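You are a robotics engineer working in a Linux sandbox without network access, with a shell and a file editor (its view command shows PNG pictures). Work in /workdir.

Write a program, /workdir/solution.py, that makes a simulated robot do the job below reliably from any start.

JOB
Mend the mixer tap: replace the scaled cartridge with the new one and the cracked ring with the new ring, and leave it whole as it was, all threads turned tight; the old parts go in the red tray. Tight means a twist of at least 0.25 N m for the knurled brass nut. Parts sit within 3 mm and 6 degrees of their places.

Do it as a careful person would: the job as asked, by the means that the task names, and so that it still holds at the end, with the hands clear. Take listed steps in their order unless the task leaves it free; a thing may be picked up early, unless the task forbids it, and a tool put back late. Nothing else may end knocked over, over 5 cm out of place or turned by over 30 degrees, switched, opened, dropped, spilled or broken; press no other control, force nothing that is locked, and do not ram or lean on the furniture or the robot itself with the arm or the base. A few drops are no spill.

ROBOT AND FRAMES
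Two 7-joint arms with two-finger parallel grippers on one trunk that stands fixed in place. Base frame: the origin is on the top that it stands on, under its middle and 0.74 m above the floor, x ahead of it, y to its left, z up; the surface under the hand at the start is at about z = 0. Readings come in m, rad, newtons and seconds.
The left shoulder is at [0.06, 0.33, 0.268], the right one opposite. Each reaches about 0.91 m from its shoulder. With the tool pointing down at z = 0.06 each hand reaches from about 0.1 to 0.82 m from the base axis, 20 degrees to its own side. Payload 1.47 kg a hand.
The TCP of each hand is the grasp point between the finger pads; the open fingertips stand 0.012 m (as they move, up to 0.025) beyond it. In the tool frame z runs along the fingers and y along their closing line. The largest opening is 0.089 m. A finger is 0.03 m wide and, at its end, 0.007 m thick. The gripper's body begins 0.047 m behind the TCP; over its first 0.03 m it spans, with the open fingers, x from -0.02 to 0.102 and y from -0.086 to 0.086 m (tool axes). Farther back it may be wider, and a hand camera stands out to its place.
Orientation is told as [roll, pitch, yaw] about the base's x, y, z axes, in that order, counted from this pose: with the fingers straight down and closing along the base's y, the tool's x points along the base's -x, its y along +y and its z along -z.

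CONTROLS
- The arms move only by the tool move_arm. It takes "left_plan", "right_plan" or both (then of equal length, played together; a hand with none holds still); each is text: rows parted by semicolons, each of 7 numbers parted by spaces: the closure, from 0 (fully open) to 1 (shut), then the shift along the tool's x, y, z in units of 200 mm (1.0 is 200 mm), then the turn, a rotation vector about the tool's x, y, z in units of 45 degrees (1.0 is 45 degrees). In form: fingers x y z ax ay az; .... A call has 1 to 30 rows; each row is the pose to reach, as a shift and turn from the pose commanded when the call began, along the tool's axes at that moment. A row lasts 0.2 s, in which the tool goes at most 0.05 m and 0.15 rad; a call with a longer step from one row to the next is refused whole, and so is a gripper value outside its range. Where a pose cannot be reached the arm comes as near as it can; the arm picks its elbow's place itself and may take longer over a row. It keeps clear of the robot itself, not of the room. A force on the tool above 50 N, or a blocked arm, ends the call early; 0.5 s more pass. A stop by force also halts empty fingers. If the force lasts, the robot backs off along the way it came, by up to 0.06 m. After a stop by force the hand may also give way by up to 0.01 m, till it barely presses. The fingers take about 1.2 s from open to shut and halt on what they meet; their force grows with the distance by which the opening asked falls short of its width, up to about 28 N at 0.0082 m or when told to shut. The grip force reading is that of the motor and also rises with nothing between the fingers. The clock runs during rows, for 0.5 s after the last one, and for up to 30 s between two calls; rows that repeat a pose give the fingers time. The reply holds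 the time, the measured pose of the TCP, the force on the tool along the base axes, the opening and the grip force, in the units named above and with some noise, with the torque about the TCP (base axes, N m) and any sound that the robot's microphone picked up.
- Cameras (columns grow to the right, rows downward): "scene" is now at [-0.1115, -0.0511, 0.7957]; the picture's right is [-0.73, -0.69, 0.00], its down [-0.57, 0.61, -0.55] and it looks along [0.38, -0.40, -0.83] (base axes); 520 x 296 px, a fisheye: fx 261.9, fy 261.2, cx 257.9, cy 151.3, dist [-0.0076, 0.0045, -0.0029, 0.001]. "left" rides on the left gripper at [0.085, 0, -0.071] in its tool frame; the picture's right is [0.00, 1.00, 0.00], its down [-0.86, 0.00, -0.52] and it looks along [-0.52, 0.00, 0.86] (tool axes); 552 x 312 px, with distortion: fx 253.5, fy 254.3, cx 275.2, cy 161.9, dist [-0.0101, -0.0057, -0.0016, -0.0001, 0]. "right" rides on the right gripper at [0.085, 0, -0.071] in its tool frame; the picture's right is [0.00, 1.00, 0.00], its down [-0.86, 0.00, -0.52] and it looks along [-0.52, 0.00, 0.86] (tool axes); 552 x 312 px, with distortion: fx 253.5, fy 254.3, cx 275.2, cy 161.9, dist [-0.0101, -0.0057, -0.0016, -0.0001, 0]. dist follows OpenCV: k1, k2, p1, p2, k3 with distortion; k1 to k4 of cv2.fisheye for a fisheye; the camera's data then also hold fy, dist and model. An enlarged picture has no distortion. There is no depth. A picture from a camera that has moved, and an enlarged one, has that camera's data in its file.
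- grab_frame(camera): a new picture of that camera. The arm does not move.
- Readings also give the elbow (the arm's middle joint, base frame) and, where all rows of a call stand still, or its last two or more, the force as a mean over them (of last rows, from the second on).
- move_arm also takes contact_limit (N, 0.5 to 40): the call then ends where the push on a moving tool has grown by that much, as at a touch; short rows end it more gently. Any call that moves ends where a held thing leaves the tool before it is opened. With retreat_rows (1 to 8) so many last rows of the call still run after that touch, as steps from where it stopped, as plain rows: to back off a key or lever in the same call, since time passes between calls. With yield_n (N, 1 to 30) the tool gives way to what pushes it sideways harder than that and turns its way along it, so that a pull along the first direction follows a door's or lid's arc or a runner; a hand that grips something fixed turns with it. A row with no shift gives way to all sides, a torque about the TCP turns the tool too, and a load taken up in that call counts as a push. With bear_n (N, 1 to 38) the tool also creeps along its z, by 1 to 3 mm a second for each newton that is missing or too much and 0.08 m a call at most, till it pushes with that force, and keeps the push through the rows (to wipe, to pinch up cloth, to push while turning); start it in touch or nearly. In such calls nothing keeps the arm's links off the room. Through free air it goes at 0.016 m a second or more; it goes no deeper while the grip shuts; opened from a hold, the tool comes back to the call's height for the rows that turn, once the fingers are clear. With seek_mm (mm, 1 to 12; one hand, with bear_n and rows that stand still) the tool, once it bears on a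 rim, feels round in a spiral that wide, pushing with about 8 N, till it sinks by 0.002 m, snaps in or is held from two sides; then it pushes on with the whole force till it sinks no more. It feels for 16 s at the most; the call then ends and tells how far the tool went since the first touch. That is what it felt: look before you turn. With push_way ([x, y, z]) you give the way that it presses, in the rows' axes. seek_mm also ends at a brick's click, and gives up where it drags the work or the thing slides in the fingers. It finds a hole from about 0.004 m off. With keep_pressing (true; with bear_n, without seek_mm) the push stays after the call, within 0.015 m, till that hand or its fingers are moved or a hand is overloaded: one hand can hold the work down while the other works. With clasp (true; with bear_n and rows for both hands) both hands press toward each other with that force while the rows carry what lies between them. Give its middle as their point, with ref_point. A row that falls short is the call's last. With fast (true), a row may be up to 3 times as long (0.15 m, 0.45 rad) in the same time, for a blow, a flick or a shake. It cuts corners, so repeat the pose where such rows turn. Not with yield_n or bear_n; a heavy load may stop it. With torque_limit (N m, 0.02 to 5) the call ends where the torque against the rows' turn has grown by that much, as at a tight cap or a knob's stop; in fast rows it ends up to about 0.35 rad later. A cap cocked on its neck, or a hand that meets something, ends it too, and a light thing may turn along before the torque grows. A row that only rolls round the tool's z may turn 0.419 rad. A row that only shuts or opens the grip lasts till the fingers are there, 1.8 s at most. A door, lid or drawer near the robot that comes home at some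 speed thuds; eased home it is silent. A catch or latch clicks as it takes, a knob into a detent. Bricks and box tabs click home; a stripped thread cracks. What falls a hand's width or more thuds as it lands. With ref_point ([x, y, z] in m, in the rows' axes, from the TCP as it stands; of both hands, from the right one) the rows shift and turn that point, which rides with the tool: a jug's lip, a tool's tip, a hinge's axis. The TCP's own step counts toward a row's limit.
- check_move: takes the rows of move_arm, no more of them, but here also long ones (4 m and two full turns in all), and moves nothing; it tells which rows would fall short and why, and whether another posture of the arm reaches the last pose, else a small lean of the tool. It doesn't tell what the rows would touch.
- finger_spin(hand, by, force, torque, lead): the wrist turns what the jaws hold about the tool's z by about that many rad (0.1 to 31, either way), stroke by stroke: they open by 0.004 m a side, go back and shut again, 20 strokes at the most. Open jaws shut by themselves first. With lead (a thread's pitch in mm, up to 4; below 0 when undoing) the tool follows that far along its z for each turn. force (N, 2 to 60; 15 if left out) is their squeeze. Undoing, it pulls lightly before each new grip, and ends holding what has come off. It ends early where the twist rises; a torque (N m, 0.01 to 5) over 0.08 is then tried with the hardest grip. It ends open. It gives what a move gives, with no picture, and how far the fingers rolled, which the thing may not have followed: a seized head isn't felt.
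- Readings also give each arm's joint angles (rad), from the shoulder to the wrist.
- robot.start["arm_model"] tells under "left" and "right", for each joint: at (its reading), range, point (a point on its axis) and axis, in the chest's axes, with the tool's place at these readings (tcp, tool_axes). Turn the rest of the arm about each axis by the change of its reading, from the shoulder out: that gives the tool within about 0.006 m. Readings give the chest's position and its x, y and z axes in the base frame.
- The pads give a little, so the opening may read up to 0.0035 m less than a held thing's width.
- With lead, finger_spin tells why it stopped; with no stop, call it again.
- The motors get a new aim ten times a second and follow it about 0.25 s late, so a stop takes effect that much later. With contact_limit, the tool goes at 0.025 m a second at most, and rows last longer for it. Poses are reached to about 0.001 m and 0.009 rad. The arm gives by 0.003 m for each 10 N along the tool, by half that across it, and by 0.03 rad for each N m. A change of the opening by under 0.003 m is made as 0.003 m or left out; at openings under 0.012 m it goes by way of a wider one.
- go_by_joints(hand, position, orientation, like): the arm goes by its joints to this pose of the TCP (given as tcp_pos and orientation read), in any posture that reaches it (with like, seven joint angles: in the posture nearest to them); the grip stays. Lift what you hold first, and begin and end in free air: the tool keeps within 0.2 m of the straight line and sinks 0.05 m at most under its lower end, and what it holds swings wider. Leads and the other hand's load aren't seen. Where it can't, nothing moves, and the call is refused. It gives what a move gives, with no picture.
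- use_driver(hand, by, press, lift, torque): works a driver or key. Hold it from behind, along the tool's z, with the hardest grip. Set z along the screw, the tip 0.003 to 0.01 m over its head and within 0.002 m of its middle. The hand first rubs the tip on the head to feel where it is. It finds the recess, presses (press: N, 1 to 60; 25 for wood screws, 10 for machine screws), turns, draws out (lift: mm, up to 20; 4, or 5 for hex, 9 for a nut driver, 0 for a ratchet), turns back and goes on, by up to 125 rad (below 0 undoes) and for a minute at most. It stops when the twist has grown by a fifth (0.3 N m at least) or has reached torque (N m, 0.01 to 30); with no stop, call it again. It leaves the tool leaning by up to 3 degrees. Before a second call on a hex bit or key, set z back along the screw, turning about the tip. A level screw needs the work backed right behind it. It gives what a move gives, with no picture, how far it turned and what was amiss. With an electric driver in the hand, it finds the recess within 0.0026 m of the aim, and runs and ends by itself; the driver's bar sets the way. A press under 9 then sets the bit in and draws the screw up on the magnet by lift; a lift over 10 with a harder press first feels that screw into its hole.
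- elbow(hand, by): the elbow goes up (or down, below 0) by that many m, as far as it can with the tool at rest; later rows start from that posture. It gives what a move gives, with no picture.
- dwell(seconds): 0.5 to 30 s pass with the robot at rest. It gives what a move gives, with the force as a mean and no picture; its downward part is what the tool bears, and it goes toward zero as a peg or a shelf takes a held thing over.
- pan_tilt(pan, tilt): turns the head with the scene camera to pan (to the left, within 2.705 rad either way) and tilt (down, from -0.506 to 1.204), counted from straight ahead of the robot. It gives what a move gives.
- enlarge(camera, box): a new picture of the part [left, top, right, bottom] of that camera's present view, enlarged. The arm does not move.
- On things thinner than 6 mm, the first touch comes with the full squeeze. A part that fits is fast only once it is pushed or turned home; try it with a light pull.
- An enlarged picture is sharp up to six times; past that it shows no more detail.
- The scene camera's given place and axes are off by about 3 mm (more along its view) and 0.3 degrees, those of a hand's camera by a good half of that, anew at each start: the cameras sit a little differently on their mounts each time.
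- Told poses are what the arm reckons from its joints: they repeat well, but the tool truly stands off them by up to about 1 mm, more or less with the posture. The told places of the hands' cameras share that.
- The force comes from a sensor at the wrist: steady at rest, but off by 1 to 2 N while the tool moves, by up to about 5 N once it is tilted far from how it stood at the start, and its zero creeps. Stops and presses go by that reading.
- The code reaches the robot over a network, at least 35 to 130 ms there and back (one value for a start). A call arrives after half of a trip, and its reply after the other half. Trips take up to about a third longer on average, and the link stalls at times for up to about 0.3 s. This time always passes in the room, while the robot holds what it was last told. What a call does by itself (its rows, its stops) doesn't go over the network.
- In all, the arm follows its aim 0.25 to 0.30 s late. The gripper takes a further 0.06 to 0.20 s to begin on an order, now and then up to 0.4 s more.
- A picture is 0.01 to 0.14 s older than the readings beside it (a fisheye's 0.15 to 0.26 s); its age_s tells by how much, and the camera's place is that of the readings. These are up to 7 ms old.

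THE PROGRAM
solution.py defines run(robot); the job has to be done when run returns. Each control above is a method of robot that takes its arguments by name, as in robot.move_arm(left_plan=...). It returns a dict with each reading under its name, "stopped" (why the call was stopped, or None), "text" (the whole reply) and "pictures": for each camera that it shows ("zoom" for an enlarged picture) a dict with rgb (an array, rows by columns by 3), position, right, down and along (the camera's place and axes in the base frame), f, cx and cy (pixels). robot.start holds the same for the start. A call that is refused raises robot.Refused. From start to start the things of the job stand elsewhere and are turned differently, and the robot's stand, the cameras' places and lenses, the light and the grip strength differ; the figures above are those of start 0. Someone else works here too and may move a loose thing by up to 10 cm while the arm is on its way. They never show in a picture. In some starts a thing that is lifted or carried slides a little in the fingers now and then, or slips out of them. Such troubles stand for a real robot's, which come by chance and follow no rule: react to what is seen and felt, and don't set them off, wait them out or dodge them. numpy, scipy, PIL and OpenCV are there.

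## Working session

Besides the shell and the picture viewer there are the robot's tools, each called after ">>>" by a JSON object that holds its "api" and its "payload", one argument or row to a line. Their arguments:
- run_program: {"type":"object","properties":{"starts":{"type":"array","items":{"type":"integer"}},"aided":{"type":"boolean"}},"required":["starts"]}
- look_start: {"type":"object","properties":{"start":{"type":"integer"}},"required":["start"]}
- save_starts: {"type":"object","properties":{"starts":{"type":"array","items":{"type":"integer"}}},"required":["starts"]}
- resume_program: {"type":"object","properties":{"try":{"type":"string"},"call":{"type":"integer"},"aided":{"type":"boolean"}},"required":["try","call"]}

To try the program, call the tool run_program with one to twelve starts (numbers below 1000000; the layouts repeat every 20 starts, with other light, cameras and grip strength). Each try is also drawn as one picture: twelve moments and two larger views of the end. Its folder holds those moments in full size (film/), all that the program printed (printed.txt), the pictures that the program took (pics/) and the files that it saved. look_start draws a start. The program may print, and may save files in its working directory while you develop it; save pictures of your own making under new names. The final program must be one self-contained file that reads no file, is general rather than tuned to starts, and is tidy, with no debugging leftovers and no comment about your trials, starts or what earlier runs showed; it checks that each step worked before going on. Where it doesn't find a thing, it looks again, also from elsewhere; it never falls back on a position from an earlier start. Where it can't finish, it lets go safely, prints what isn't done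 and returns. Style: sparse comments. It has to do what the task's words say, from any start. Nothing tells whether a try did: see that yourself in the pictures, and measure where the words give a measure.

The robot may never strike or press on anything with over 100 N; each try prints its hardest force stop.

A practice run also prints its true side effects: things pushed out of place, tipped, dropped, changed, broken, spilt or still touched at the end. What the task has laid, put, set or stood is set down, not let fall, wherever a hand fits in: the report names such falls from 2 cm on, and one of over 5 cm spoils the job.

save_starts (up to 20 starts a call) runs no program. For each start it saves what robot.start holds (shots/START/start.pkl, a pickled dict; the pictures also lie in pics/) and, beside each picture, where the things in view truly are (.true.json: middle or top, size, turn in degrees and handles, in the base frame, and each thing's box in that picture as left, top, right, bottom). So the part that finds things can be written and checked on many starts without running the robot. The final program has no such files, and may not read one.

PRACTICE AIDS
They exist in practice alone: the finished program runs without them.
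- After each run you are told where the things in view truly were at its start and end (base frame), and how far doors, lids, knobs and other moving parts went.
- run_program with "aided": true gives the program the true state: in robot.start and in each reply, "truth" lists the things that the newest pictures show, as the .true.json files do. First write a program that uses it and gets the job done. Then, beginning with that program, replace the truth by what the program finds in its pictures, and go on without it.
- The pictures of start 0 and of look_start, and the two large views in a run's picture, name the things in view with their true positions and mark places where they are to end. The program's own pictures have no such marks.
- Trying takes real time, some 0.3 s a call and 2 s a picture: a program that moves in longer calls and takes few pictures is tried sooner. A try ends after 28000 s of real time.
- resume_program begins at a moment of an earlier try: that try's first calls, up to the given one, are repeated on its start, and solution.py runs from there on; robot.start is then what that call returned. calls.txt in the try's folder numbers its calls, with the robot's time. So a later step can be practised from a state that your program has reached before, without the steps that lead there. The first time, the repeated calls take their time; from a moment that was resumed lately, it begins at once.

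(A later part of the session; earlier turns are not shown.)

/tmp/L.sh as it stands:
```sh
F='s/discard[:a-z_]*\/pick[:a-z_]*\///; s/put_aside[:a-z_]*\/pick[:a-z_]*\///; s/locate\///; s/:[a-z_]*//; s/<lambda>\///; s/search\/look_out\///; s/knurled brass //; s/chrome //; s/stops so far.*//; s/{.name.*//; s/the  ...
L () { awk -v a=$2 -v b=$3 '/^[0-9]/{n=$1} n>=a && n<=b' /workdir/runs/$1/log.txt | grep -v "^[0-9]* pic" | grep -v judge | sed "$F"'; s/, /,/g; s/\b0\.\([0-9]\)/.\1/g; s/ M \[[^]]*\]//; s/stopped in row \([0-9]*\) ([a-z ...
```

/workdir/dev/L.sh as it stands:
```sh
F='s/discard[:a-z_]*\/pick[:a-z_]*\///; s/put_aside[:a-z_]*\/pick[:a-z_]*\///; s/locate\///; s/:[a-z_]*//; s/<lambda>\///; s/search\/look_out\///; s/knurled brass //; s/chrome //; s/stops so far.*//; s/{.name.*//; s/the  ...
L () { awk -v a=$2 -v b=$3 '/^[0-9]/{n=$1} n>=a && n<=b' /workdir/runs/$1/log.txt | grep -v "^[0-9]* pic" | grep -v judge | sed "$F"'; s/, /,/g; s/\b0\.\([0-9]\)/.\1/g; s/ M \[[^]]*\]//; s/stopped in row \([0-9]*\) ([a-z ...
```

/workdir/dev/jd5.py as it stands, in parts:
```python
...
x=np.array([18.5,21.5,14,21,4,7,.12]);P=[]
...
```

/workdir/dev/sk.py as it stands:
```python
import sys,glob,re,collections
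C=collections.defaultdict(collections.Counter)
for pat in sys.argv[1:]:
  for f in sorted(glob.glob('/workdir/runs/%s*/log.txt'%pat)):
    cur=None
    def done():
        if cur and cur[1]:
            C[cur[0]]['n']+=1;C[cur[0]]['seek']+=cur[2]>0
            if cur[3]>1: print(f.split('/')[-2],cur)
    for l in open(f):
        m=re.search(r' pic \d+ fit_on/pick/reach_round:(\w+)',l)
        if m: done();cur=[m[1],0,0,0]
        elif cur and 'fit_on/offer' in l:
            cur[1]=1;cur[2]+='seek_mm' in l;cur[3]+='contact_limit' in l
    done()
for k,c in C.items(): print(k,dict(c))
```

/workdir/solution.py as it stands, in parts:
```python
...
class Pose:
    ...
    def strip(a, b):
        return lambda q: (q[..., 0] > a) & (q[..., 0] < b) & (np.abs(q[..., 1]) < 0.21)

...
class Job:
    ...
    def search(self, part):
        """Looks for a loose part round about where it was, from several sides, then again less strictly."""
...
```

>>> {"api": "run_program", "payload": {
  "starts": [20,21,22,23,24,25,26,27,28,29,30,260912],
  "aided": true
}}

```text
start 20: the program ran to its end; ended at 667 s after 355 calls; force stops 0; side effects: none; picture: runs/054_start20/film.png
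truly, at the start (base frame, m): mixer tap body middle [0.233, -0.371, 0.054], turned -100.0 degrees; new cartridge middle [0.262, -0.045, 0.037], turned -109.0 degrees; new ring middle [0.241, -0.112, 0.008], turned -109.0 degrees; chrome cover middle [0.244, -0.31, 0.113], turned -100.0 degrees; chrome lever middle [0.237, -0.345, 0.147], turned -100.0 degrees; scrap tray top [0.298, -0.698, 0.004], turned -53.0 degrees; leaflet middle [0.468, -0.294, 0.133], turned -86.0 degrees; parts tray middle [0.252, -0.079, 0.006], turned -109.0 degrees
truly, at the end (base frame, m): mixer tap body middle [0.231, -0.372, 0.054], turned -99.0 degrees; new cartridge middle [0.239, -0.31, 0.111], turned -98.0 degrees; new ring middle [0.24, -0.311, 0.116], turned 149.0 degrees; chrome cover middle [0.241, -0.31, 0.113], turned -98.0 degrees; chrome lever middle [0.236, -0.345, 0.147], turned -98.0 degrees; scaled cartridge middle [0.275, -0.655, 0.037], turned -163.0 degrees; cracked ring middle [0.3, -0.7, 0.008], turned -89.0 degrees; scrap tray top [0.298, -0.698, 0.004], turned -53.0 degrees; leaflet middle [0.468, -0.294, 0.133], turned -86.0 degrees
mis-aimed
finished
real 839 sim 667.0 calls 355

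start 21: the program ran to its end; ended at 699 s after 385 calls; force stops 0; side effects: none; picture: runs/054_start21/film.png
truly, at the start (base frame, m): mixer tap body middle [0.219, 0.054, 0.054], turned -74.0 degrees; new cartridge middle [0.279, 0.34, 0.037], turned -82.0 degrees; new ring middle [0.291, 0.271, 0.008], turned -82.0 degrees; chrome cover middle [0.202, 0.114, 0.113], turned -74.0 degrees; chrome lever middle [0.212, 0.08, 0.147], turned -74.0 degrees; scrap tray top [0.266, -0.251, 0.004], turned -85.0 degrees; leaflet middle [0.514, 0.026, 0.133], turned -82.0 degrees; parts tray middle [0.286, 0.306, 0.006], turned -82.0 degrees; red tray middle [0.266, -0.251, 0.013], turned -85.0 degrees
truly, at the end (base frame, m): mixer tap body middle [0.215, 0.063, 0.054], turned -73.0 degrees; new cartridge middle [0.195, 0.122, 0.111], turned -74.0 degrees; chrome cover middle [0.197, 0.122, 0.113], turned -73.0 degrees; chrome lever middle [0.207, 0.089, 0.147], turned -74.0 degrees; scaled cartridge middle [0.262, -0.207, 0.037], turned -90.0 degrees; cracked ring middle [0.264, -0.258, 0.008], turned -105.0 degrees; scrap tray top [0.266, -0.251, 0.004], turned -85.0 degrees; red towel middle [0.399, 0.69, 0.023], its own corners [[0.438, 0.72, 0.006], [0.444, 0.807, 0.015], [0.411, 0.677, 0.056], [0.321, 0.573, 0.001]], 20% lying open
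mis-aimed
248 Miss the fingers did not get the new ring
258   found new ring in 10: rel[-177  120] y0 t0 s0.68 | true rel[-177  121] y-79 t0 z4
finished
real 877 sim 698.9 calls 385

start 22: the program ran to its end; ended at 718 s after 374 calls; force stops 0; side effects: none; picture: runs/054_start22/film.png
truly, at the start (base frame, m): mixer tap body middle [0.405, 0.065, 0.054], turned -126.0 degrees; new cartridge middle [0.407, 0.344, 0.037], turned -88.0 degrees; new ring middle [0.411, 0.274, 0.008], turned -88.0 degrees; chrome cover middle [0.441, 0.115, 0.113], turned -126.0 degrees; chrome lever middle [0.42, 0.087, 0.147], turned -126.0 degrees; scrap tray top [0.344, -0.27, 0.004], turned -76.0 degrees; parts tray middle [0.41, 0.309, 0.006], turned -88.0 degrees; leaflet middle [0.632, -0.025, 0.133], turned -89.0 degrees; red tray middle [0.344, -0.27, 0.013], turned -76.0 degrees
truly, at the end (base frame, m): mixer tap body middle [0.404, 0.064, 0.054], turned -126.0 degrees; new cartridge middle [0.439, 0.116, 0.111], turned -126.0 degrees; chrome cover middle [0.44, 0.114, 0.113], turned -123.0 degrees; chrome lever middle [0.42, 0.086, 0.147], turned -126.0 degrees; scaled cartridge middle [0.334, -0.226, 0.037], turned -150.0 degrees; cracked ring middle [0.345, -0.272, 0.008], turned -75.0 degrees; scrap tray top [0.344, -0.27, 0.004], turned -76.0 degrees
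mis-aimed
finished
real 931 sim 717.6 calls 374

start 23: the program ran to its end; ended at 608 s after 339 calls; force stops 0; side effects: none; picture: runs/054_start23/film.png
truly, at the start (base frame, m): mixer tap body middle [0.238, -0.255, 0.054], turned -133.0 degrees; new cartridge middle [0.335, 0.054, 0.037], turned -82.0 degrees; new ring middle [0.347, -0.015, 0.008], turned -82.0 degrees; chrome cover middle [0.28, -0.21, 0.113], turned -133.0 degrees; chrome lever middle [0.256, -0.235, 0.147], turned -133.0 degrees; leaflet middle [0.536, -0.15, 0.133], turned -89.0 degrees; parts tray middle [0.342, 0.02, 0.006], turned -82.0 degrees; red tray middle [0.256, -0.561, 0.013], turned -97.0 degrees
truly, at the end (base frame, m): mixer tap body middle [0.238, -0.256, 0.054], turned -133.0 degrees; new cartridge middle [0.279, -0.209, 0.111], turned -133.0 degrees; new ring middle [0.281, -0.211, 0.116], turned 146.0 degrees; chrome cover middle [0.28, -0.211, 0.113], turned -126.0 degrees; chrome lever middle [0.256, -0.236, 0.147], turned -133.0 degrees; scaled cartridge middle [0.262, -0.517, 0.037], turned 150.0 degrees; cracked ring middle [0.256, -0.565, 0.008], turned 105.0 degrees; scrap tray top [0.256, -0.561, 0.004], turned -97.0 degrees; red tray middle [0.256, -0.561, 0.013], turned -97.0 degrees; red towel middle [0.399, 0.39, 0.023], its own corners [[0.438, 0.42, 0.006], [0.444, 0.507, 0.015], [0.411, 0.377, 0.056], [0.321, 0.273, 0.001]], 20% lying open
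finished
real 732 sim 608.1 calls 339

start 24: the program ran to its end; ended at 683 s after 347 calls; force stops 0; side effects: none; picture: runs/054_start24/film.png
truly, at the start (base frame, m): mixer tap body middle [0.23, -0.192, 0.054], turned -116.0 degrees; new cartridge middle [0.261, 0.148, 0.037], turned -86.0 degrees; new ring middle [0.268, 0.078, 0.008], turned -86.0 degrees; chrome cover middle [0.257, -0.137, 0.113], turned -116.0 degrees; chrome lever middle [0.242, -0.168, 0.147], turned -116.0 degrees; leaflet middle [0.473, -0.22, 0.133], turned -85.0 degrees; red tray middle [0.247, -0.453, 0.013], turned -101.0 degrees; parts tray middle [0.265, 0.113, 0.006], turned -86.0 degrees
truly, at the end (base frame, m): mixer tap body middle [0.229, -0.193, 0.054], turned -116.0 degrees; new cartridge middle [0.255, -0.137, 0.111], turned -116.0 degrees; new ring middle [0.256, -0.137, 0.116], turned 35.0 degrees; chrome cover middle [0.256, -0.137, 0.113], turned -110.0 degrees; chrome lever middle [0.241, -0.169, 0.147], turned -115.0 degrees; scaled cartridge middle [0.255, -0.408, 0.037], turned -180.0 degrees; cracked ring middle [0.243, -0.456, 0.008], turned 91.0 degrees; scrap tray top [0.247, -0.453, 0.004], turned -101.0 degrees; red towel middle [0.349, 0.49, 0.023], its own corners [[0.388, 0.52, 0.006], [0.394, 0.607, 0.015], [0.361, 0.477, 0.056], [0.271, 0.373, 0.001]], 20% lying open; red tray middle [0.247, -0.453, 0.013], turned -101.0 degrees
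mis-aimed
finished
real 920 sim 682.5 calls 347

start 25: the program ran to its end; ended at 695 s after 394 calls; force stops 0; side effects: none; picture: runs/054_start25/film.png
truly, at the start (base frame, m): mixer tap body middle [0.26, 0.007, 0.054], turned -74.0 degrees; new cartridge middle [0.387, 0.334, 0.037], turned -67.0 degrees; new ring middle [0.416, 0.27, 0.008], turned -67.0 degrees; chrome cover middle [0.243, 0.067, 0.113], turned -74.0 degrees; chrome lever middle [0.253, 0.033, 0.147], turned -74.0 degrees; scrap tray top [0.363, -0.3, 0.004], turned -99.0 degrees; parts tray middle [0.402, 0.303, 0.006], turned -67.0 degrees; leaflet middle [0.572, -0.102, 0.133], turned -86.0 degrees; red tray middle [0.363, -0.3, 0.013], turned -99.0 degrees
truly, at the end (base frame, m): mixer tap body middle [0.259, 0.007, 0.054], turned -73.0 degrees; new cartridge middle [0.24, 0.066, 0.111], turned -73.0 degrees; chrome cover middle [0.242, 0.067, 0.113], turned -71.0 degrees; chrome lever middle [0.252, 0.033, 0.147], turned -73.0 degrees; scaled cartridge middle [0.354, -0.339, 0.037], turned -135.0 degrees; cracked ring middle [0.365, -0.295, 0.008], turned -60.0 degrees; scrap tray top [0.363, -0.3, 0.004], turned -99.0 degrees
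mis-aimed
283 Slipped it slipped out of the fingers
298   found nut in 14: rel[-45 205] y0 t0 s0.60 | true rel[-46 205] y16 t0 z0
finished
real 854 sim 695.0 calls 394

start 26: the program ran to its end; ended at 647 s after 364 calls; force stops 0; side effects: none; picture: runs/054_start26/film.png
truly, at the start (base frame, m): mixer tap body middle [0.255, -0.184, 0.054], turned -94.0 degrees; new cartridge middle [0.244, 0.088, 0.037], turned -97.0 degrees; new ring middle [0.237, 0.018, 0.008], turned -97.0 degrees; chrome cover middle [0.26, -0.122, 0.113], turned -94.0 degrees; chrome lever middle [0.257, -0.157, 0.147], turned -94.0 degrees; scrap tray top [0.271, -0.569, 0.004], turned -95.0 degrees; leaflet middle [0.459, -0.196, 0.133], turned -87.0 degrees; red tray middle [0.271, -0.569, 0.013], turned -95.0 degrees; parts tray middle [0.241, 0.053, 0.006], turned -97.0 degrees
truly, at the end (base frame, m): mixer tap body middle [0.253, -0.185, 0.054], turned -93.0 degrees; new cartridge middle [0.254, -0.123, 0.111], turned -93.0 degrees; new ring middle [0.256, -0.123, 0.116], turned 171.0 degrees; chrome cover middle [0.256, -0.123, 0.113], turned -94.0 degrees; chrome lever middle [0.254, -0.158, 0.147], turned -93.0 degrees; scaled cartridge middle [0.277, -0.529, 0.037], turned 180.0 degrees; cracked ring middle [0.271, -0.573, 0.008], turned 165.0 degrees; scrap tray top [0.271, -0.569, 0.004], turned -95.0 degrees; red towel middle [0.349, 0.44, 0.023], its own corners [[0.388, 0.47, 0.006], [0.394, 0.557, 0.015], [0.361, 0.427, 0.056], [0.271, 0.323, 0.001]], 20% lying open; red tray middle [0.271, -0.569, 0.013], turned -95.0 degrees
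mis-aimed
finished
real 823 sim 646.8 calls 364

start 27: the program ran to its end; ended at 652 s after 347 calls; force stops 0; side effects: none; picture: runs/054_start27/film.png
truly, at the start (base frame, m): mixer tap body middle [0.3, -0.299, 0.054], turned -100.0 degrees; new cartridge middle [0.346, 0.019, 0.037], turned -99.0 degrees; new ring middle [0.337, -0.051, 0.008], turned -99.0 degrees; chrome cover middle [0.311, -0.238, 0.113], turned -100.0 degrees; chrome lever middle [0.305, -0.272, 0.147], turned -100.0 degrees; scrap tray top [0.401, -0.558, 0.004], turned -107.0 degrees; red tray middle [0.401, -0.558, 0.013], turned -107.0 degrees; leaflet middle [0.56, -0.166, 0.133], turned -99.0 degrees; parts tray middle [0.342, -0.016, 0.006], turned -99.0 degrees
truly, at the end (base frame, m): mixer tap body middle [0.295, -0.3, 0.054], turned -96.0 degrees; new cartridge middle [0.299, -0.238, 0.111], turned -96.0 degrees; new ring middle [0.301, -0.239, 0.116], turned 165.0 degrees; chrome cover middle [0.301, -0.238, 0.113], turned -97.0 degrees; chrome lever middle [0.296, -0.273, 0.147], turned -98.0 degrees; scaled cartridge middle [0.409, -0.518, 0.037], turned -150.0 degrees; cracked ring middle [0.399, -0.564, 0.008], turned 136.0 degrees; scrap tray top [0.401, -0.558, 0.004], turned -107.0 degrees; red tray middle [0.401, -0.558, 0.013], turned -107.0 degrees; red towel middle [0.448, 0.391, 0.023], its own corners [[0.488, 0.42, 0.006], [0.494, 0.508, 0.015], [0.461, 0.377, 0.056], [0.371, 0.273, 0.001]], 20% lying open
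finished
real 816 sim 652.4 calls 347

start 28: the program ran to its end; ended at 693 s after 379 calls; force stops 0; side effects: none; picture: runs/054_start28/film.png
truly, at the start (base frame, m): mixer tap body middle [0.386, 0.046, 0.054], turned -56.0 degrees; new cartridge middle [0.424, 0.314, 0.037], turned -72.0 degrees; new ring middle [0.446, 0.248, 0.008], turned -72.0 degrees; chrome cover middle [0.351, 0.097, 0.113], turned -56.0 degrees; chrome lever middle [0.371, 0.068, 0.147], turned -56.0 degrees; scrap tray top [0.445, -0.238, 0.004], turned -97.0 degrees; red tray middle [0.445, -0.238, 0.013], turned -97.0 degrees; leaflet middle [0.641, -0.03, 0.133], turned -92.0 degrees; parts tray middle [0.436, 0.281, 0.006], turned -72.0 degrees
truly, at the end (base frame, m): mixer tap body middle [0.382, 0.046, 0.054], turned -55.0 degrees; new cartridge middle [0.345, 0.096, 0.111], turned -55.0 degrees; chrome cover middle [0.346, 0.097, 0.113], turned -55.0 degrees; chrome lever middle [0.366, 0.068, 0.147], turned -55.0 degrees; scaled cartridge middle [0.439, -0.282, 0.037], turned -120.0 degrees; scrap tray top [0.445, -0.238, 0.004], turned -97.0 degrees
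mis-aimed
finished
real 851 sim 692.9 calls 379

start 29: the program ran to its end; ended at 695 s after 386 calls; force stops 0; side effects: none; picture: runs/054_start29/film.png
truly, at the start (base frame, m): mixer tap body middle [0.266, 0.007, 0.054], turned -142.0 degrees; new cartridge middle [0.344, 0.312, 0.037], turned -101.0 degrees; new ring middle [0.333, 0.243, 0.008], turned -101.0 degrees; chrome cover middle [0.315, 0.046, 0.113], turned -142.0 degrees; chrome lever middle [0.287, 0.024, 0.147], turned -142.0 degrees; scrap tray top [0.381, -0.269, 0.004], turned -90.0 degrees; red tray middle [0.381, -0.269, 0.013], turned -90.0 degrees; leaflet middle [0.567, 0.07, 0.133], turned -86.0 degrees; parts tray middle [0.339, 0.277, 0.006], turned -101.0 degrees
truly, at the end (base frame, m): mixer tap body middle [0.266, 0.008, 0.054], turned -141.0 degrees; new cartridge middle [0.314, 0.048, 0.111], turned -141.0 degrees; chrome cover middle [0.315, 0.047, 0.113], turned -140.0 degrees; chrome lever middle [0.287, 0.025, 0.147], turned -142.0 degrees; scaled cartridge middle [0.379, -0.308, 0.037], turned -180.0 degrees; cracked ring middle [0.381, -0.263, 0.008], turned -119.0 degrees; scrap tray top [0.381, -0.269, 0.004], turned -90.0 degrees; red towel middle [0.448, 0.641, 0.023], its own corners [[0.488, 0.67, 0.006], [0.494, 0.758, 0.015], [0.461, 0.627, 0.056], [0.37, 0.523, 0.001]], 20% lying open
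mis-aimed
finished
real 880 sim 695.0 calls 386

start 30: the program ran to its end; ended at 629 s after 357 calls; force stops 0; side effects: none; picture: runs/054_start30/film.png
truly, at the start (base frame, m): mixer tap body middle [0.32, -0.323, 0.054], turned -138.0 degrees; new cartridge middle [0.371, -0.01, 0.037], turned -100.0 degrees; new ring middle [0.361, -0.079, 0.008], turned -100.0 degrees; chrome cover middle [0.366, -0.281, 0.113], turned -138.0 degrees; chrome lever middle [0.34, -0.305, 0.147], turned -138.0 degrees; scrap tray top [0.336, -0.563, 0.004], turned -120.0 degrees; parts tray middle [0.367, -0.044, 0.006], turned -100.0 degrees; red tray middle [0.336, -0.563, 0.013], turned -120.0 degrees; leaflet middle [0.565, -0.298, 0.133], turned -87.0 degrees
truly, at the end (base frame, m): mixer tap body middle [0.316, -0.324, 0.054], turned -137.0 degrees; new cartridge middle [0.361, -0.28, 0.111], turned -136.0 degrees; new ring middle [0.362, -0.281, 0.116], turned 123.0 degrees; chrome cover middle [0.361, -0.281, 0.113], turned -136.0 degrees; chrome lever middle [0.336, -0.305, 0.147], turned -136.0 degrees; scaled cartridge middle [0.358, -0.525, 0.037], turned -180.0 degrees; cracked ring middle [0.334, -0.568, 0.008], turned 91.0 degrees; scrap tray top [0.336, -0.563, 0.004], turned -120.0 degrees; red tray middle [0.336, -0.563, 0.013], turned -120.0 degrees
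finished
real 780 sim 629.4 calls 357

start 260912: the program ran to its end; ended at 686 s after 387 calls; force stops 0; side effects: none; picture: runs/054_start260912/film.png
truly, at the start (base frame, m): mixer tap body middle [0.265, 0.087, 0.054], turned -73.0 degrees; new cartridge middle [0.351, 0.38, 0.037], turned -97.0 degrees; new ring middle [0.344, 0.311, 0.008], turned -97.0 degrees; chrome cover middle [0.246, 0.146, 0.113], turned -73.0 degrees; chrome lever middle [0.257, 0.113, 0.147], turned -73.0 degrees; scrap tray top [0.371, -0.178, 0.004], turned -70.0 degrees; leaflet middle [0.57, 0.155, 0.133], turned -87.0 degrees; red tray middle [0.371, -0.178, 0.013], turned -70.0 degrees; parts tray middle [0.348, 0.345, 0.006], turned -97.0 degrees
truly, at the end (base frame, m): mixer tap body middle [0.26, 0.09, 0.054], turned -71.0 degrees; new cartridge middle [0.239, 0.149, 0.111], turned -72.0 degrees; chrome cover middle [0.24, 0.149, 0.113], turned -78.0 degrees; chrome lever middle [0.251, 0.116, 0.147], turned -72.0 degrees; scaled cartridge middle [0.358, -0.136, 0.037], turned -90.0 degrees; cracked ring middle [0.37, -0.186, 0.008], turned -105.0 degrees; scrap tray top [0.371, -0.178, 0.004], turned -70.0 degrees
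mis-aimed
313 Miss the cover does not go in
finished
real 864 sim 685.7 calls 387
```

```bash
cd /workdir && . dev/L.sh; for r in 054_start23 054_start24; do echo $r; L $r 60 345 110 | awk '/^[0-9]/{l=$1" "$2} /TRUTH cover/{if($4!=p){print l,$3,$4,$5}; p=$4}'; done; python3 dev/sk.py 054_start23 054_start27 054_start30
```

```text
054_start23
85 115.3 [.279,-.21,.117] -132.0 0
87 118.6 [.19,-.108,.186] -104.0 0
88 120.8 [.187,-.108,.046] -105.0 0
90 124.0 [.188,-.107,.018] -104.0 0
287 530.1 [.258,-.232,.186] -126.0 0
054_start24
80 110.1 [.257,-.137,.117] -116.0 0
82 116.5 [.367,-.528,.187] 128.0 0
289 571.8 [.226,-.131,.185] -108.0 0
296 579.0 [.25,-.137,.142] -107.0 0
298 588.9 [.253,-.136,.133] -109.0 11
301 611.0 [.256,-.137,.115] -110.0 3
new_cartridge {'n': 3, 'seek': 1}
new_ring {'n': 3, 'seek': 1}
nut {'n': 3, 'seek': 0}
cover {'n': 3, 'seek': 1}
lever {'n': 3, 'seek': 1}
```

```bash
cd /workdir && . dev/L.sh; L 054_start23 50 92 120 | grep "find_dots\|fit " | tail -12;  L 054_start23 278 292 120 | grep "fit "
```

```text
 fit shoulder_outline (336.7 53.9 4.0 y0.0 s0.30) -> (337.1 54.1 4.0 y0.0 s0.52)
 find_dots (279.5 -209.9 133.0 y-132.8 s0.00) -> (279.6 -209.7 133.0 y-132.7 s1.00)
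 find_dots (279.6 -209.7 133.0 y-132.7 s1.00) -> (279.7 -209.8 133.0 y-132.6 s1.00)
 fit lever_outline (331.1 -348.0 26.9 y-149.7 s0.00) -> (330.9 -347.9 26.9 y-149.7 s0.45)
 fit lever_outline (331.1 -348.0 20.9 y-149.7 s0.00) -> (330.2 -348.3 26.1 y-149.7 s0.50)
 find_dots (331.2 -348.0 .0 y-149.8 s0.00) -> (331.6 -347.8 .0 y-149.8 s1.00)
 fit cover_and_stem_outline (279.6 -209.7 95.0 y-132.7 s0.00) -> (279.1 -210.2 95.0 y-132.7 s0.28)
 fit cover_and_stem_outline (279.1 -210.2 95.0 y-132.7 s0.28) -> (279.1 -210.2 95.0 y-132.7 s0.24)
 fit cover_outline (187.7 -108.8 28.4 y-104.9 s0.00) -> (187.4 -108.5 28.4 y-104.9 s0.36)
 fit cover_outline (187.7 -108.8 22.4 y-104.9 s0.00) -> (187.3 -109.0 27.9 y-104.9 s0.38)
 fit cover_outline (187.7 -108.0 .0 y-104.9 s0.50) -> (187.8 -107.8 .0 y-104.9 s0.48)
 fit cover_outline (187.8 -107.8 .0 y-104.9 s0.48) -> (187.8 -108.0 .0 y-104.9 s0.41)
 fit cover_outline (187.8 -107.8 .0 y-104.9 s0.00) -> (187.7 -108.5 -.4 y-104.9 s0.45)
 fit nut_outline (278.9 -209.6 98.0 y-132.3 s0.00) -> (278.9 -209.7 98.0 y-132.3 s0.42)
 fit cover_outline (258.0 -231.7 168.2 y-132.1 s0.00) -> (257.9 -231.7 168.2 y-132.1 s0.30)
 fit cover_outline (258.0 -231.7 162.2 y-132.1 s0.00) -> (258.1 -231.6 168.3 y-132.1 s0.30)
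```

```bash
cd /workdir && . dev/L.sh; L 054_start23 277 288 140 | grep -v "fit "; L 054_start24 279 290 140 | grep -v "fit "
```

```text
277 515.3 fit_on/pick/travel r [.1897,-.1077,.1998] [.004,.002,-1.829] F [-.1,-.3,.5] g .076 0
278 516.8 fit_on/pick/travel r [.1875,-.1082,.1154] [.002,-.004,-1.831] F [-.2,-.4,.7] g .076 0
280 518.3 fit_on/pick/reach_round/travel r [.1872,-.1081,.0711] [-.003,-.003,-1.833] F [-.2,-.4,.2] g .076 0
281 519.3 fit_on/pick/reach_round r [.1873,-.1081,.0712] [-.003,-.003,-1.831] F [-.3,-.5,.4] g .076 0
282 520.4 fit_on/pick/reach_round r [.188,-.1076,.0711] [-.003,-.003,-1.833] F [-.3,-.2,.5] g .076 0
283 523.3 fit_on/pick/reach_round r cl [.1882,-.1078,.0318] [-.003,-.003,-1.831] F [.1,-.5,.6] g .076 0
285 526.0 fit_on/pick r [.1883,-.1077,.0318] [-.004,.004,-1.832] F [-.3,-.3,.2] g .0536 27
286 528.0 fit_on/offer/sight_tap/travel r [.1892,-.108,.1999] [-.002,.0,-1.833] F [-.4,-.3,.0] g .0536 28
 TRUTH cover [.189,-.108,.186] -104.0 0 [.168,.204]
287 530.1 fit_on/offer/sight_tap/travel r [.2584,-.2323,.1994] [.003,.0,-2.307] F [-.1,-.3,.2] g .0533 26
 TRUTH cover [.258,-.232,.186] -126.0 0 [.168,.204]
288 531.3 fit_on/offer/sight_tap/travel r [.2585,-.2311,.2004] [.003,.0,-2.306] F [-.1,-.5,.1] g .0533 26
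 TRUTH cover [.259,-.231,.187] -126.0 0 [.169,.205]
279 551.3 fit_on/pick/travel r [.2561,-.1367,.2003] [-.002,.002,-2.129] F [.6,-.2,.6] g .0264 0
280 555.9 fit_on/pick/travel r [.3418,-.4383,.1998] [.007,-.002,1.459] F [.2,-.3,.7] g .0757 0
281 557.5 fit_on/pick/travel r [.3668,-.5294,.2002] [.002,.002,.789] F [.3,-.1,.8] g .0757 0
282 559.0 fit_on/pick/travel r [.368,-.5293,.1153] [.0,.002,.791] F [.3,-.2,.6] g .0757 0
284 560.2 fit_on/pick/reach_round/travel r [.3675,-.5294,.0711] [-.002,.002,.791] F [.6,-.2,.6] g .0757 0
285 563.1 fit_on/pick/reach_round r cl [.3677,-.5289,.032] [.0,.002,.791] F [.5,.0,.7] g .0757 0
287 565.4 fit_on/pick r [.3677,-.5289,.0322] [-.002,.002,.791] F [.4,.2,1.0] g .0531 27
288 567.5 fit_on/offer/sight_tap/travel r [.3669,-.5285,.1998] [.0,.002,.791] F [.5,.1,.4] g .0531 28
 TRUTH cover [.367,-.529,.186] 128.0 0 [.168,.204]
289 571.8 fit_on/offer/sight_tap/travel r [.2262,-.1308,.1994] [-.002,.002,2.963] F [.5,.5,.4] g .0531 27
 TRUTH cover [.226,-.131,.185] -108.0 0 [.167,.203]
290 573.0 fit_on/offer/sight_tap/travel r [.2264,-.1312,.1994] [.0,.0,2.962] F [.6,-.1,.4] g .0531 27
```

```bash
cd /workdir && dev/fin && cp solution.py dev/final_d.py && awk 'length>120' solution.py | wc -l && python3 - <<'EOF'
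import ast,re
src=open('/workdir/solution.py').read();t=ast.parse(src)
names=[n.name for n in ast.walk(t) if isinstance(n,(ast.FunctionDef,ast.ClassDef))]+[x.id for n in t.body if isinstance(n,ast.Assign) for tg in n.targets for x in ast.walk(tg) if isinstance(x,ast.Name)]
print('unused:',[n for n in names if len(re.findall(r'\b%s\b'%n,src))<2])
print([l.strip() for l in src.splitlines() if '#' in l and '----' not in l and not re.search(r':.*#',l)])
EOF
md5sum solution.py
```

```text
1618 solution.py
0
unused: ['run']
["# Outlines are rows of a point (m) and a tangent, drawn in mm from the middle of a part's foot", "# for a camera at `eye` in the part's frame.", '# This near, the camera is less true than from above; its error is kept for check_grip.']
f1934dc41f801addeb4a98be927d9c10  solution.py
```

>>> {"api": "run_program", "payload": {
  "starts": [113,114,115,116,117,118,119,120,121,122,123,124]
}}

```text
start 113: the program ran to its end; ended at 651 s after 352 calls; force stops 0; side effects: none; picture: runs/055_start113/film.png
truly, at the start (base frame, m): mixer tap body middle [0.339, 0.012, 0.054], turned -140.0 degrees; new cartridge middle [0.384, 0.347, 0.037], turned -79.0 degrees; new ring middle [0.399, 0.279, 0.008], turned -79.0 degrees; chrome cover middle [0.386, 0.051, 0.113], turned -140.0 degrees; chrome lever middle [0.359, 0.029, 0.147], turned -140.0 degrees; scrap tray top [0.396, -0.224, 0.004], turned -90.0 degrees; red tray middle [0.396, -0.224, 0.013], turned -90.0 degrees; leaflet middle [0.588, 0.079, 0.133], turned -87.0 degrees; parts tray middle [0.393, 0.313, 0.006], turned -79.0 degrees
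truly, at the end (base frame, m): mixer tap body middle [0.337, 0.015, 0.054], turned -139.0 degrees; new cartridge middle [0.383, 0.057, 0.111], turned -139.0 degrees; chrome cover middle [0.384, 0.056, 0.113], turned -137.0 degrees; chrome lever middle [0.357, 0.033, 0.147], turned -139.0 degrees; scaled cartridge middle [0.394, -0.182, 0.037], turned -165.0 degrees; cracked ring middle [0.396, -0.229, 0.008], turned 179.0 degrees; scrap tray top [0.396, -0.224, 0.004], turned -90.0 degrees
The tap is mended, and the old parts are in the red tray.

start 114: the program ran to its end; ended at 618 s after 342 calls; force stops 0; side effects: none; picture: runs/055_start114/film.png
truly, at the start (base frame, m): mixer tap body middle [0.334, -0.379, 0.054], turned -127.0 degrees; new cartridge middle [0.333, -0.027, 0.037], turned -80.0 degrees; new ring middle [0.346, -0.095, 0.008], turned -80.0 degrees; chrome cover middle [0.371, -0.33, 0.113], turned -127.0 degrees; chrome lever middle [0.35, -0.358, 0.147], turned -127.0 degrees; scrap tray top [0.343, -0.646, 0.004], turned -92.0 degrees; parts tray middle [0.34, -0.061, 0.006], turned -80.0 degrees; leaflet middle [0.588, -0.374, 0.133], turned -91.0 degrees
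truly, at the end (base frame, m): mixer tap body middle [0.333, -0.379, 0.054], turned -126.0 degrees; new cartridge middle [0.368, -0.328, 0.111], turned -127.0 degrees; new ring middle [0.37, -0.329, 0.116], turned 153.0 degrees; chrome cover middle [0.369, -0.329, 0.113], turned -126.0 degrees; chrome lever middle [0.349, -0.358, 0.147], turned -126.0 degrees; scaled cartridge middle [0.346, -0.601, 0.037], turned -180.0 degrees; cracked ring middle [0.34, -0.654, 0.008], turned 151.0 degrees; scrap tray top [0.343, -0.647, 0.004], turned -92.0 degrees; red tray middle [0.343, -0.647, 0.013], turned -92.0 degrees
The tap is mended, and the old parts are in the red tray.

start 115: the program ran to its end; ended at 634 s after 365 calls; force stops 0; side effects: none; picture: runs/055_start115/film.png
truly, at the start (base frame, m): mixer tap body middle [0.309, -0.033, 0.054], turned -95.0 degrees; new cartridge middle [0.383, 0.297, 0.037], turned -100.0 degrees; new ring middle [0.373, 0.228, 0.008], turned -100.0 degrees; chrome cover middle [0.314, 0.029, 0.113], turned -95.0 degrees; chrome lever middle [0.311, -0.006, 0.147], turned -95.0 degrees; scrap tray top [0.321, -0.312, 0.004], turned -104.0 degrees; leaflet middle [0.525, -0.092, 0.133], turned -91.0 degrees; parts tray middle [0.379, 0.262, 0.006], turned -100.0 degrees; red tray middle [0.321, -0.312, 0.013], turned -104.0 degrees
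truly, at the end (base frame, m): mixer tap body middle [0.307, -0.03, 0.054], turned -93.0 degrees; new cartridge middle [0.309, 0.031, 0.111], turned -94.0 degrees; chrome cover middle [0.311, 0.031, 0.113], turned -91.0 degrees; chrome lever middle [0.308, -0.003, 0.147], turned -94.0 degrees; scaled cartridge middle [0.309, -0.352, 0.037], turned -150.0 degrees; cracked ring middle [0.321, -0.307, 0.008], turned -72.0 degrees; scrap tray top [0.321, -0.312, 0.004], turned -104.0 degrees; red towel middle [0.449, 0.64, 0.023], its own corners [[0.488, 0.67, 0.006], [0.494, 0.757, 0.015], [0.461, 0.627, 0.056], [0.371, 0.523, 0.001]], 20% lying open
The tap is mended, and the old parts are in the red tray.

start 116: the program ran to its end; ended at 331 s after 220 calls; force stops 0; side effects: none; picture: runs/055_start116/film.png
truly, at the start (base frame, m): mixer tap body middle [0.284, -0.314, 0.054], turned -99.0 degrees; new cartridge middle [0.276, 0.068, 0.037], turned -85.0 degrees; new ring middle [0.285, -0.001, 0.008], turned -85.0 degrees; chrome cover middle [0.294, -0.253, 0.113], turned -99.0 degrees; chrome lever middle [0.289, -0.287, 0.147], turned -99.0 degrees; scrap tray top [0.25, -0.596, 0.004], turned -82.0 degrees; leaflet middle [0.489, -0.208, 0.133], turned -94.0 degrees; parts tray middle [0.281, 0.034, 0.006], turned -85.0 degrees; red tray middle [0.25, -0.596, 0.013], turned -82.0 degrees
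truly, at the end (base frame, m): mixer tap body middle [0.283, -0.315, 0.054], turned -98.0 degrees; new cartridge middle [0.276, 0.068, 0.037], turned -85.0 degrees; new ring middle [0.285, -0.001, 0.008], turned -85.0 degrees; chrome cover middle [0.292, -0.254, 0.113], turned -98.0 degrees; chrome lever middle [0.174, -0.287, 0.013], turned 163.0 degrees; scaled cartridge middle [0.29, -0.253, 0.111], turned -98.0 degrees; cracked ring middle [0.292, -0.254, 0.116], turned -98.0 degrees; scrap tray top [0.25, -0.596, 0.004], turned -82.0 degrees; red tray middle [0.25, -0.596, 0.013], turned -82.0 degrees; red towel middle [0.398, 0.391, 0.023], its own corners [[0.438, 0.42, 0.006], [0.444, 0.508, 0.015], [0.411, 0.377, 0.056], [0.321, 0.273, 0.001]], 20% lying open
Stopped: the right hand cannot reach [ 0.2  -0.3   0.09]. Not done: put aside (lever), put aside (cover), put aside (nut), discard (cracked ring), discard (scaled cartridge), fit on (new cartridge), fit on (new ring), fit on (nut), fit on (cover), fit on (lever).

start 117: the program ran to its end; ended at 1036 s after 537 calls; force stops 0; side effects: none; picture: runs/055_start117/film.png
truly, at the start (base frame, m): mixer tap body middle [0.309, 0.107, 0.054], turned -48.0 degrees; new cartridge middle [0.361, 0.367, 0.037], turned -95.0 degrees; new ring middle [0.356, 0.298, 0.008], turned -95.0 degrees; chrome cover middle [0.267, 0.153, 0.113], turned -48.0 degrees; chrome lever middle [0.291, 0.127, 0.147], turned -48.0 degrees; scrap tray top [0.306, -0.246, 0.004], turned -103.0 degrees; leaflet middle [0.568, 0.084, 0.133], turned -97.0 degrees; red tray middle [0.306, -0.246, 0.013], turned -103.0 degrees; parts tray middle [0.359, 0.332, 0.006], turned -95.0 degrees
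truly, at the end (base frame, m): mixer tap body middle [0.308, 0.108, 0.054], turned -48.0 degrees; new cartridge middle [0.265, 0.153, 0.111], turned -48.0 degrees; chrome cover middle [0.266, 0.154, 0.113], turned -47.0 degrees; chrome lever middle [0.29, 0.128, 0.147], turned -47.0 degrees; scaled cartridge middle [0.313, -0.207, 0.037], turned -75.0 degrees; cracked ring middle [0.304, -0.253, 0.008], turned -120.0 degrees; scrap tray top [0.306, -0.246, 0.004], turned -103.0 degrees
The tap is mended, and the old parts are in the red tray.

start 118: the program ran to its end; ended at 660 s after 369 calls; force stops 0; side effects: none; picture: runs/055_start118/film.png
truly, at the start (base frame, m): mixer tap body middle [0.201, -0.033, 0.054], turned -109.0 degrees; new cartridge middle [0.348, 0.287, 0.037], turned -68.0 degrees; new ring middle [0.375, 0.222, 0.008], turned -68.0 degrees; chrome cover middle [0.221, 0.026, 0.113], turned -109.0 degrees; chrome lever middle [0.209, -0.007, 0.147], turned -109.0 degrees; scrap tray top [0.314, -0.291, 0.004], turned -104.0 degrees; red tray middle [0.314, -0.291, 0.013], turned -104.0 degrees; leaflet middle [0.536, -0.145, 0.133], turned -97.0 degrees; parts tray middle [0.362, 0.255, 0.006], turned -68.0 degrees
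truly, at the end (base frame, m): mixer tap body middle [0.201, -0.032, 0.054], turned -109.0 degrees; new cartridge middle [0.219, 0.027, 0.111], turned -109.0 degrees; chrome cover middle [0.22, 0.027, 0.113], turned -108.0 degrees; chrome lever middle [0.209, -0.007, 0.147], turned -109.0 degrees; scaled cartridge middle [0.306, -0.328, 0.037], turned -164.0 degrees; cracked ring middle [0.316, -0.282, 0.008], turned -120.0 degrees; scrap tray top [0.314, -0.291, 0.004], turned -104.0 degrees; red towel middle [0.448, 0.641, 0.023], its own corners [[0.488, 0.67, 0.006], [0.494, 0.758, 0.015], [0.461, 0.627, 0.056], [0.37, 0.523, 0.001]], 20% lying open
The tap is mended, and the old parts are in the red tray.

start 119: the program ran to its end; ended at 644 s after 373 calls; force stops 0; side effects: none; picture: runs/055_start119/film.png
truly, at the start (base frame, m): mixer tap body middle [0.375, -0.004, 0.054], turned -81.0 degrees; new cartridge middle [0.401, 0.318, 0.037], turned -107.0 degrees; new ring middle [0.382, 0.25, 0.008], turned -107.0 degrees; chrome cover middle [0.365, 0.057, 0.113], turned -81.0 degrees; chrome lever middle [0.371, 0.022, 0.147], turned -81.0 degrees; scrap tray top [0.352, -0.282, 0.004], turned -96.0 degrees; leaflet middle [0.588, -0.07, 0.133], turned -87.0 degrees; red tray middle [0.352, -0.282, 0.013], turned -96.0 degrees; parts tray middle [0.392, 0.284, 0.006], turned -107.0 degrees
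truly, at the end (base frame, m): mixer tap body middle [0.374, -0.005, 0.054], turned -80.0 degrees; new cartridge middle [0.361, 0.055, 0.111], turned -80.0 degrees; chrome cover middle [0.363, 0.056, 0.113], turned -80.0 degrees; chrome lever middle [0.369, 0.022, 0.147], turned -79.0 degrees; scaled cartridge middle [0.345, -0.321, 0.037], turned -120.0 degrees; cracked ring middle [0.352, -0.275, 0.008], turned -46.0 degrees; scrap tray top [0.352, -0.282, 0.004], turned -96.0 degrees; red towel middle [0.448, 0.641, 0.023], its own corners [[0.488, 0.67, 0.006], [0.494, 0.758, 0.015], [0.461, 0.627, 0.056], [0.37, 0.523, 0.001]], 20% lying open
The tap is mended, and the old parts are in the red tray.

start 120: the program ran to its end; ended at 637 s after 359 calls; force stops 0; side effects: none; picture: runs/055_start120/film.png
truly, at the start (base frame, m): mixer tap body middle [0.233, -0.371, 0.054], turned -100.0 degrees; new cartridge middle [0.262, -0.045, 0.037], turned -109.0 degrees; new ring middle [0.241, -0.112, 0.008], turned -109.0 degrees; chrome cover middle [0.244, -0.31, 0.113], turned -100.0 degrees; chrome lever middle [0.238, -0.344, 0.147], turned -100.0 degrees; scrap tray top [0.299, -0.698, 0.004], turned -53.0 degrees; leaflet middle [0.468, -0.294, 0.133], turned -86.0 degrees; parts tray middle [0.252, -0.079, 0.006], turned -109.0 degrees; red towel middle [0.348, 0.291, 0.023], its own corners [[0.388, 0.32, 0.006], [0.394, 0.408, 0.015], [0.361, 0.277, 0.056], [0.271, 0.173, 0.001]], 20% lying open
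truly, at the end (base frame, m): mixer tap body middle [0.23, -0.371, 0.054], turned -98.0 degrees; new cartridge middle [0.237, -0.309, 0.111], turned -98.0 degrees; new ring middle [0.239, -0.309, 0.116], turned 152.0 degrees; chrome cover middle [0.239, -0.309, 0.113], turned -97.0 degrees; chrome lever middle [0.234, -0.344, 0.147], turned -98.0 degrees; scaled cartridge middle [0.274, -0.661, 0.037], turned -164.0 degrees; cracked ring middle [0.3, -0.704, 0.008], turned -133.0 degrees; scrap tray top [0.299, -0.698, 0.004], turned -53.0 degrees; leaflet middle [0.468, -0.294, 0.133], turned -86.0 degrees
The tap is mended, and the old parts are in the red tray.

start 121: the program ran to its end; ended at 812 s after 447 calls; force stops 0; side effects: none; picture: runs/055_start121/film.png
truly, at the start (base frame, m): mixer tap body middle [0.219, 0.054, 0.054], turned -74.0 degrees; new cartridge middle [0.279, 0.34, 0.037], turned -82.0 degrees; new ring middle [0.291, 0.271, 0.008], turned -82.0 degrees; chrome cover middle [0.202, 0.114, 0.113], turned -74.0 degrees; chrome lever middle [0.212, 0.08, 0.147], turned -74.0 degrees; scrap tray top [0.266, -0.251, 0.004], turned -85.0 degrees; leaflet middle [0.514, 0.026, 0.133], turned -82.0 degrees; parts tray middle [0.286, 0.306, 0.006], turned -82.0 degrees; red tray middle [0.266, -0.251, 0.013], turned -85.0 degrees
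truly, at the end (base frame, m): mixer tap body middle [0.217, 0.058, 0.054], turned -74.0 degrees; new cartridge middle [0.199, 0.117, 0.111], turned -74.0 degrees; chrome cover middle [0.2, 0.118, 0.113], turned -74.0 degrees; chrome lever middle [0.209, 0.084, 0.147], turned -75.0 degrees; scaled cartridge middle [0.261, -0.209, 0.037], turned -90.0 degrees; cracked ring middle [0.265, -0.252, 0.008], turned -90.0 degrees; scrap tray top [0.266, -0.251, 0.004], turned -85.0 degrees; red towel middle [0.399, 0.69, 0.023], its own corners [[0.438, 0.72, 0.006], [0.444, 0.807, 0.015], [0.411, 0.677, 0.056], [0.321, 0.573, 0.001]], 20% lying open
The tap is mended, and the old parts are in the red tray.

start 122: the program ran to its end; ended at 813 s after 481 calls; force stops 0; side effects: none; picture: runs/055_start122/film.png
truly, at the start (base frame, m): mixer tap body middle [0.405, 0.065, 0.054], turned -126.0 degrees; new cartridge middle [0.407, 0.344, 0.037], turned -88.0 degrees; new ring middle [0.412, 0.274, 0.008], turned -88.0 degrees; chrome cover middle [0.441, 0.115, 0.113], turned -126.0 degrees; chrome lever middle [0.42, 0.087, 0.147], turned -126.0 degrees; scrap tray top [0.344, -0.27, 0.004], turned -76.0 degrees; parts tray middle [0.41, 0.309, 0.006], turned -88.0 degrees; leaflet middle [0.632, -0.025, 0.133], turned -89.0 degrees; red tray middle [0.344, -0.27, 0.013], turned -76.0 degrees
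truly, at the end (base frame, m): mixer tap body middle [0.401, 0.065, 0.054], turned -125.0 degrees; new cartridge middle [0.435, 0.117, 0.111], turned -124.0 degrees; chrome cover middle [0.436, 0.116, 0.113], turned 130.0 degrees; chrome lever middle [0.416, 0.087, 0.147], turned -125.0 degrees; scaled cartridge middle [0.333, -0.226, 0.037], turned -149.0 degrees; cracked ring middle [0.345, -0.273, 0.008], turned -74.0 degrees; scrap tray top [0.344, -0.27, 0.004], turned -76.0 degrees
The tap is mended, and the old parts are in the red tray.

start 123: the program ran to its end; ended at 629 s after 346 calls; force stops 0; side effects: none; picture: runs/055_start123/film.png
truly, at the start (base frame, m): mixer tap body middle [0.238, -0.255, 0.054], turned -133.0 degrees; new cartridge middle [0.335, 0.054, 0.037], turned -82.0 degrees; new ring middle [0.347, -0.015, 0.008], turned -82.0 degrees; chrome cover middle [0.28, -0.21, 0.113], turned -133.0 degrees; chrome lever middle [0.256, -0.235, 0.147], turned -133.0 degrees; leaflet middle [0.536, -0.15, 0.133], turned -89.0 degrees; parts tray middle [0.342, 0.02, 0.006], turned -82.0 degrees; red tray middle [0.256, -0.561, 0.013], turned -97.0 degrees
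truly, at the end (base frame, m): mixer tap body middle [0.234, -0.258, 0.054], turned -132.0 degrees; new cartridge middle [0.274, -0.21, 0.111], turned -132.0 degrees; new ring middle [0.275, -0.211, 0.116], turned 148.0 degrees; chrome cover middle [0.275, -0.212, 0.113], turned -132.0 degrees; chrome lever middle [0.251, -0.238, 0.147], turned -133.0 degrees; scaled cartridge middle [0.26, -0.517, 0.037], turned 150.0 degrees; cracked ring middle [0.256, -0.566, 0.008], turned 149.0 degrees; scrap tray top [0.256, -0.561, 0.004], turned -97.0 degrees; red tray middle [0.256, -0.561, 0.013], turned -97.0 degrees; red towel middle [0.399, 0.39, 0.023], its own corners [[0.438, 0.42, 0.006], [0.444, 0.507, 0.015], [0.411, 0.377, 0.056], [0.321, 0.273, 0.001]], 20% lying open
The tap is mended, and the old parts are in the red tray.

start 124: the program ran to its end; ended at 652 s after 370 calls; force stops 0; side effects: none; picture: runs/055_start124/film.png
truly, at the start (base frame, m): mixer tap body middle [0.23, -0.192, 0.054], turned -116.0 degrees; new cartridge middle [0.261, 0.148, 0.037], turned -86.0 degrees; new ring middle [0.268, 0.078, 0.008], turned -86.0 degrees; chrome cover middle [0.257, -0.137, 0.113], turned -116.0 degrees; chrome lever middle [0.242, -0.168, 0.147], turned -116.0 degrees; leaflet middle [0.473, -0.219, 0.133], turned -85.0 degrees; red tray middle [0.247, -0.453, 0.013], turned -101.0 degrees; parts tray middle [0.265, 0.113, 0.006], turned -86.0 degrees
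truly, at the end (base frame, m): mixer tap body middle [0.229, -0.193, 0.054], turned -116.0 degrees; new cartridge middle [0.254, -0.137, 0.111], turned -113.0 degrees; new ring middle [0.256, -0.138, 0.116], turned 157.0 degrees; chrome cover middle [0.256, -0.138, 0.113], turned -124.0 degrees; chrome lever middle [0.241, -0.169, 0.147], turned -115.0 degrees; scaled cartridge middle [0.256, -0.409, 0.037], turned -180.0 degrees; cracked ring middle [0.244, -0.457, 0.008], turned -120.0 degrees; scrap tray top [0.247, -0.453, 0.004], turned -101.0 degrees; red towel middle [0.348, 0.491, 0.023], its own corners [[0.388, 0.52, 0.006], [0.394, 0.608, 0.015], [0.361, 0.477, 0.056], [0.27, 0.373, 0.001]], 20% lying open; red tray middle [0.247, -0.453, 0.013], turned -101.0 degrees
The tap is mended, and the old parts are in the red tray.
```

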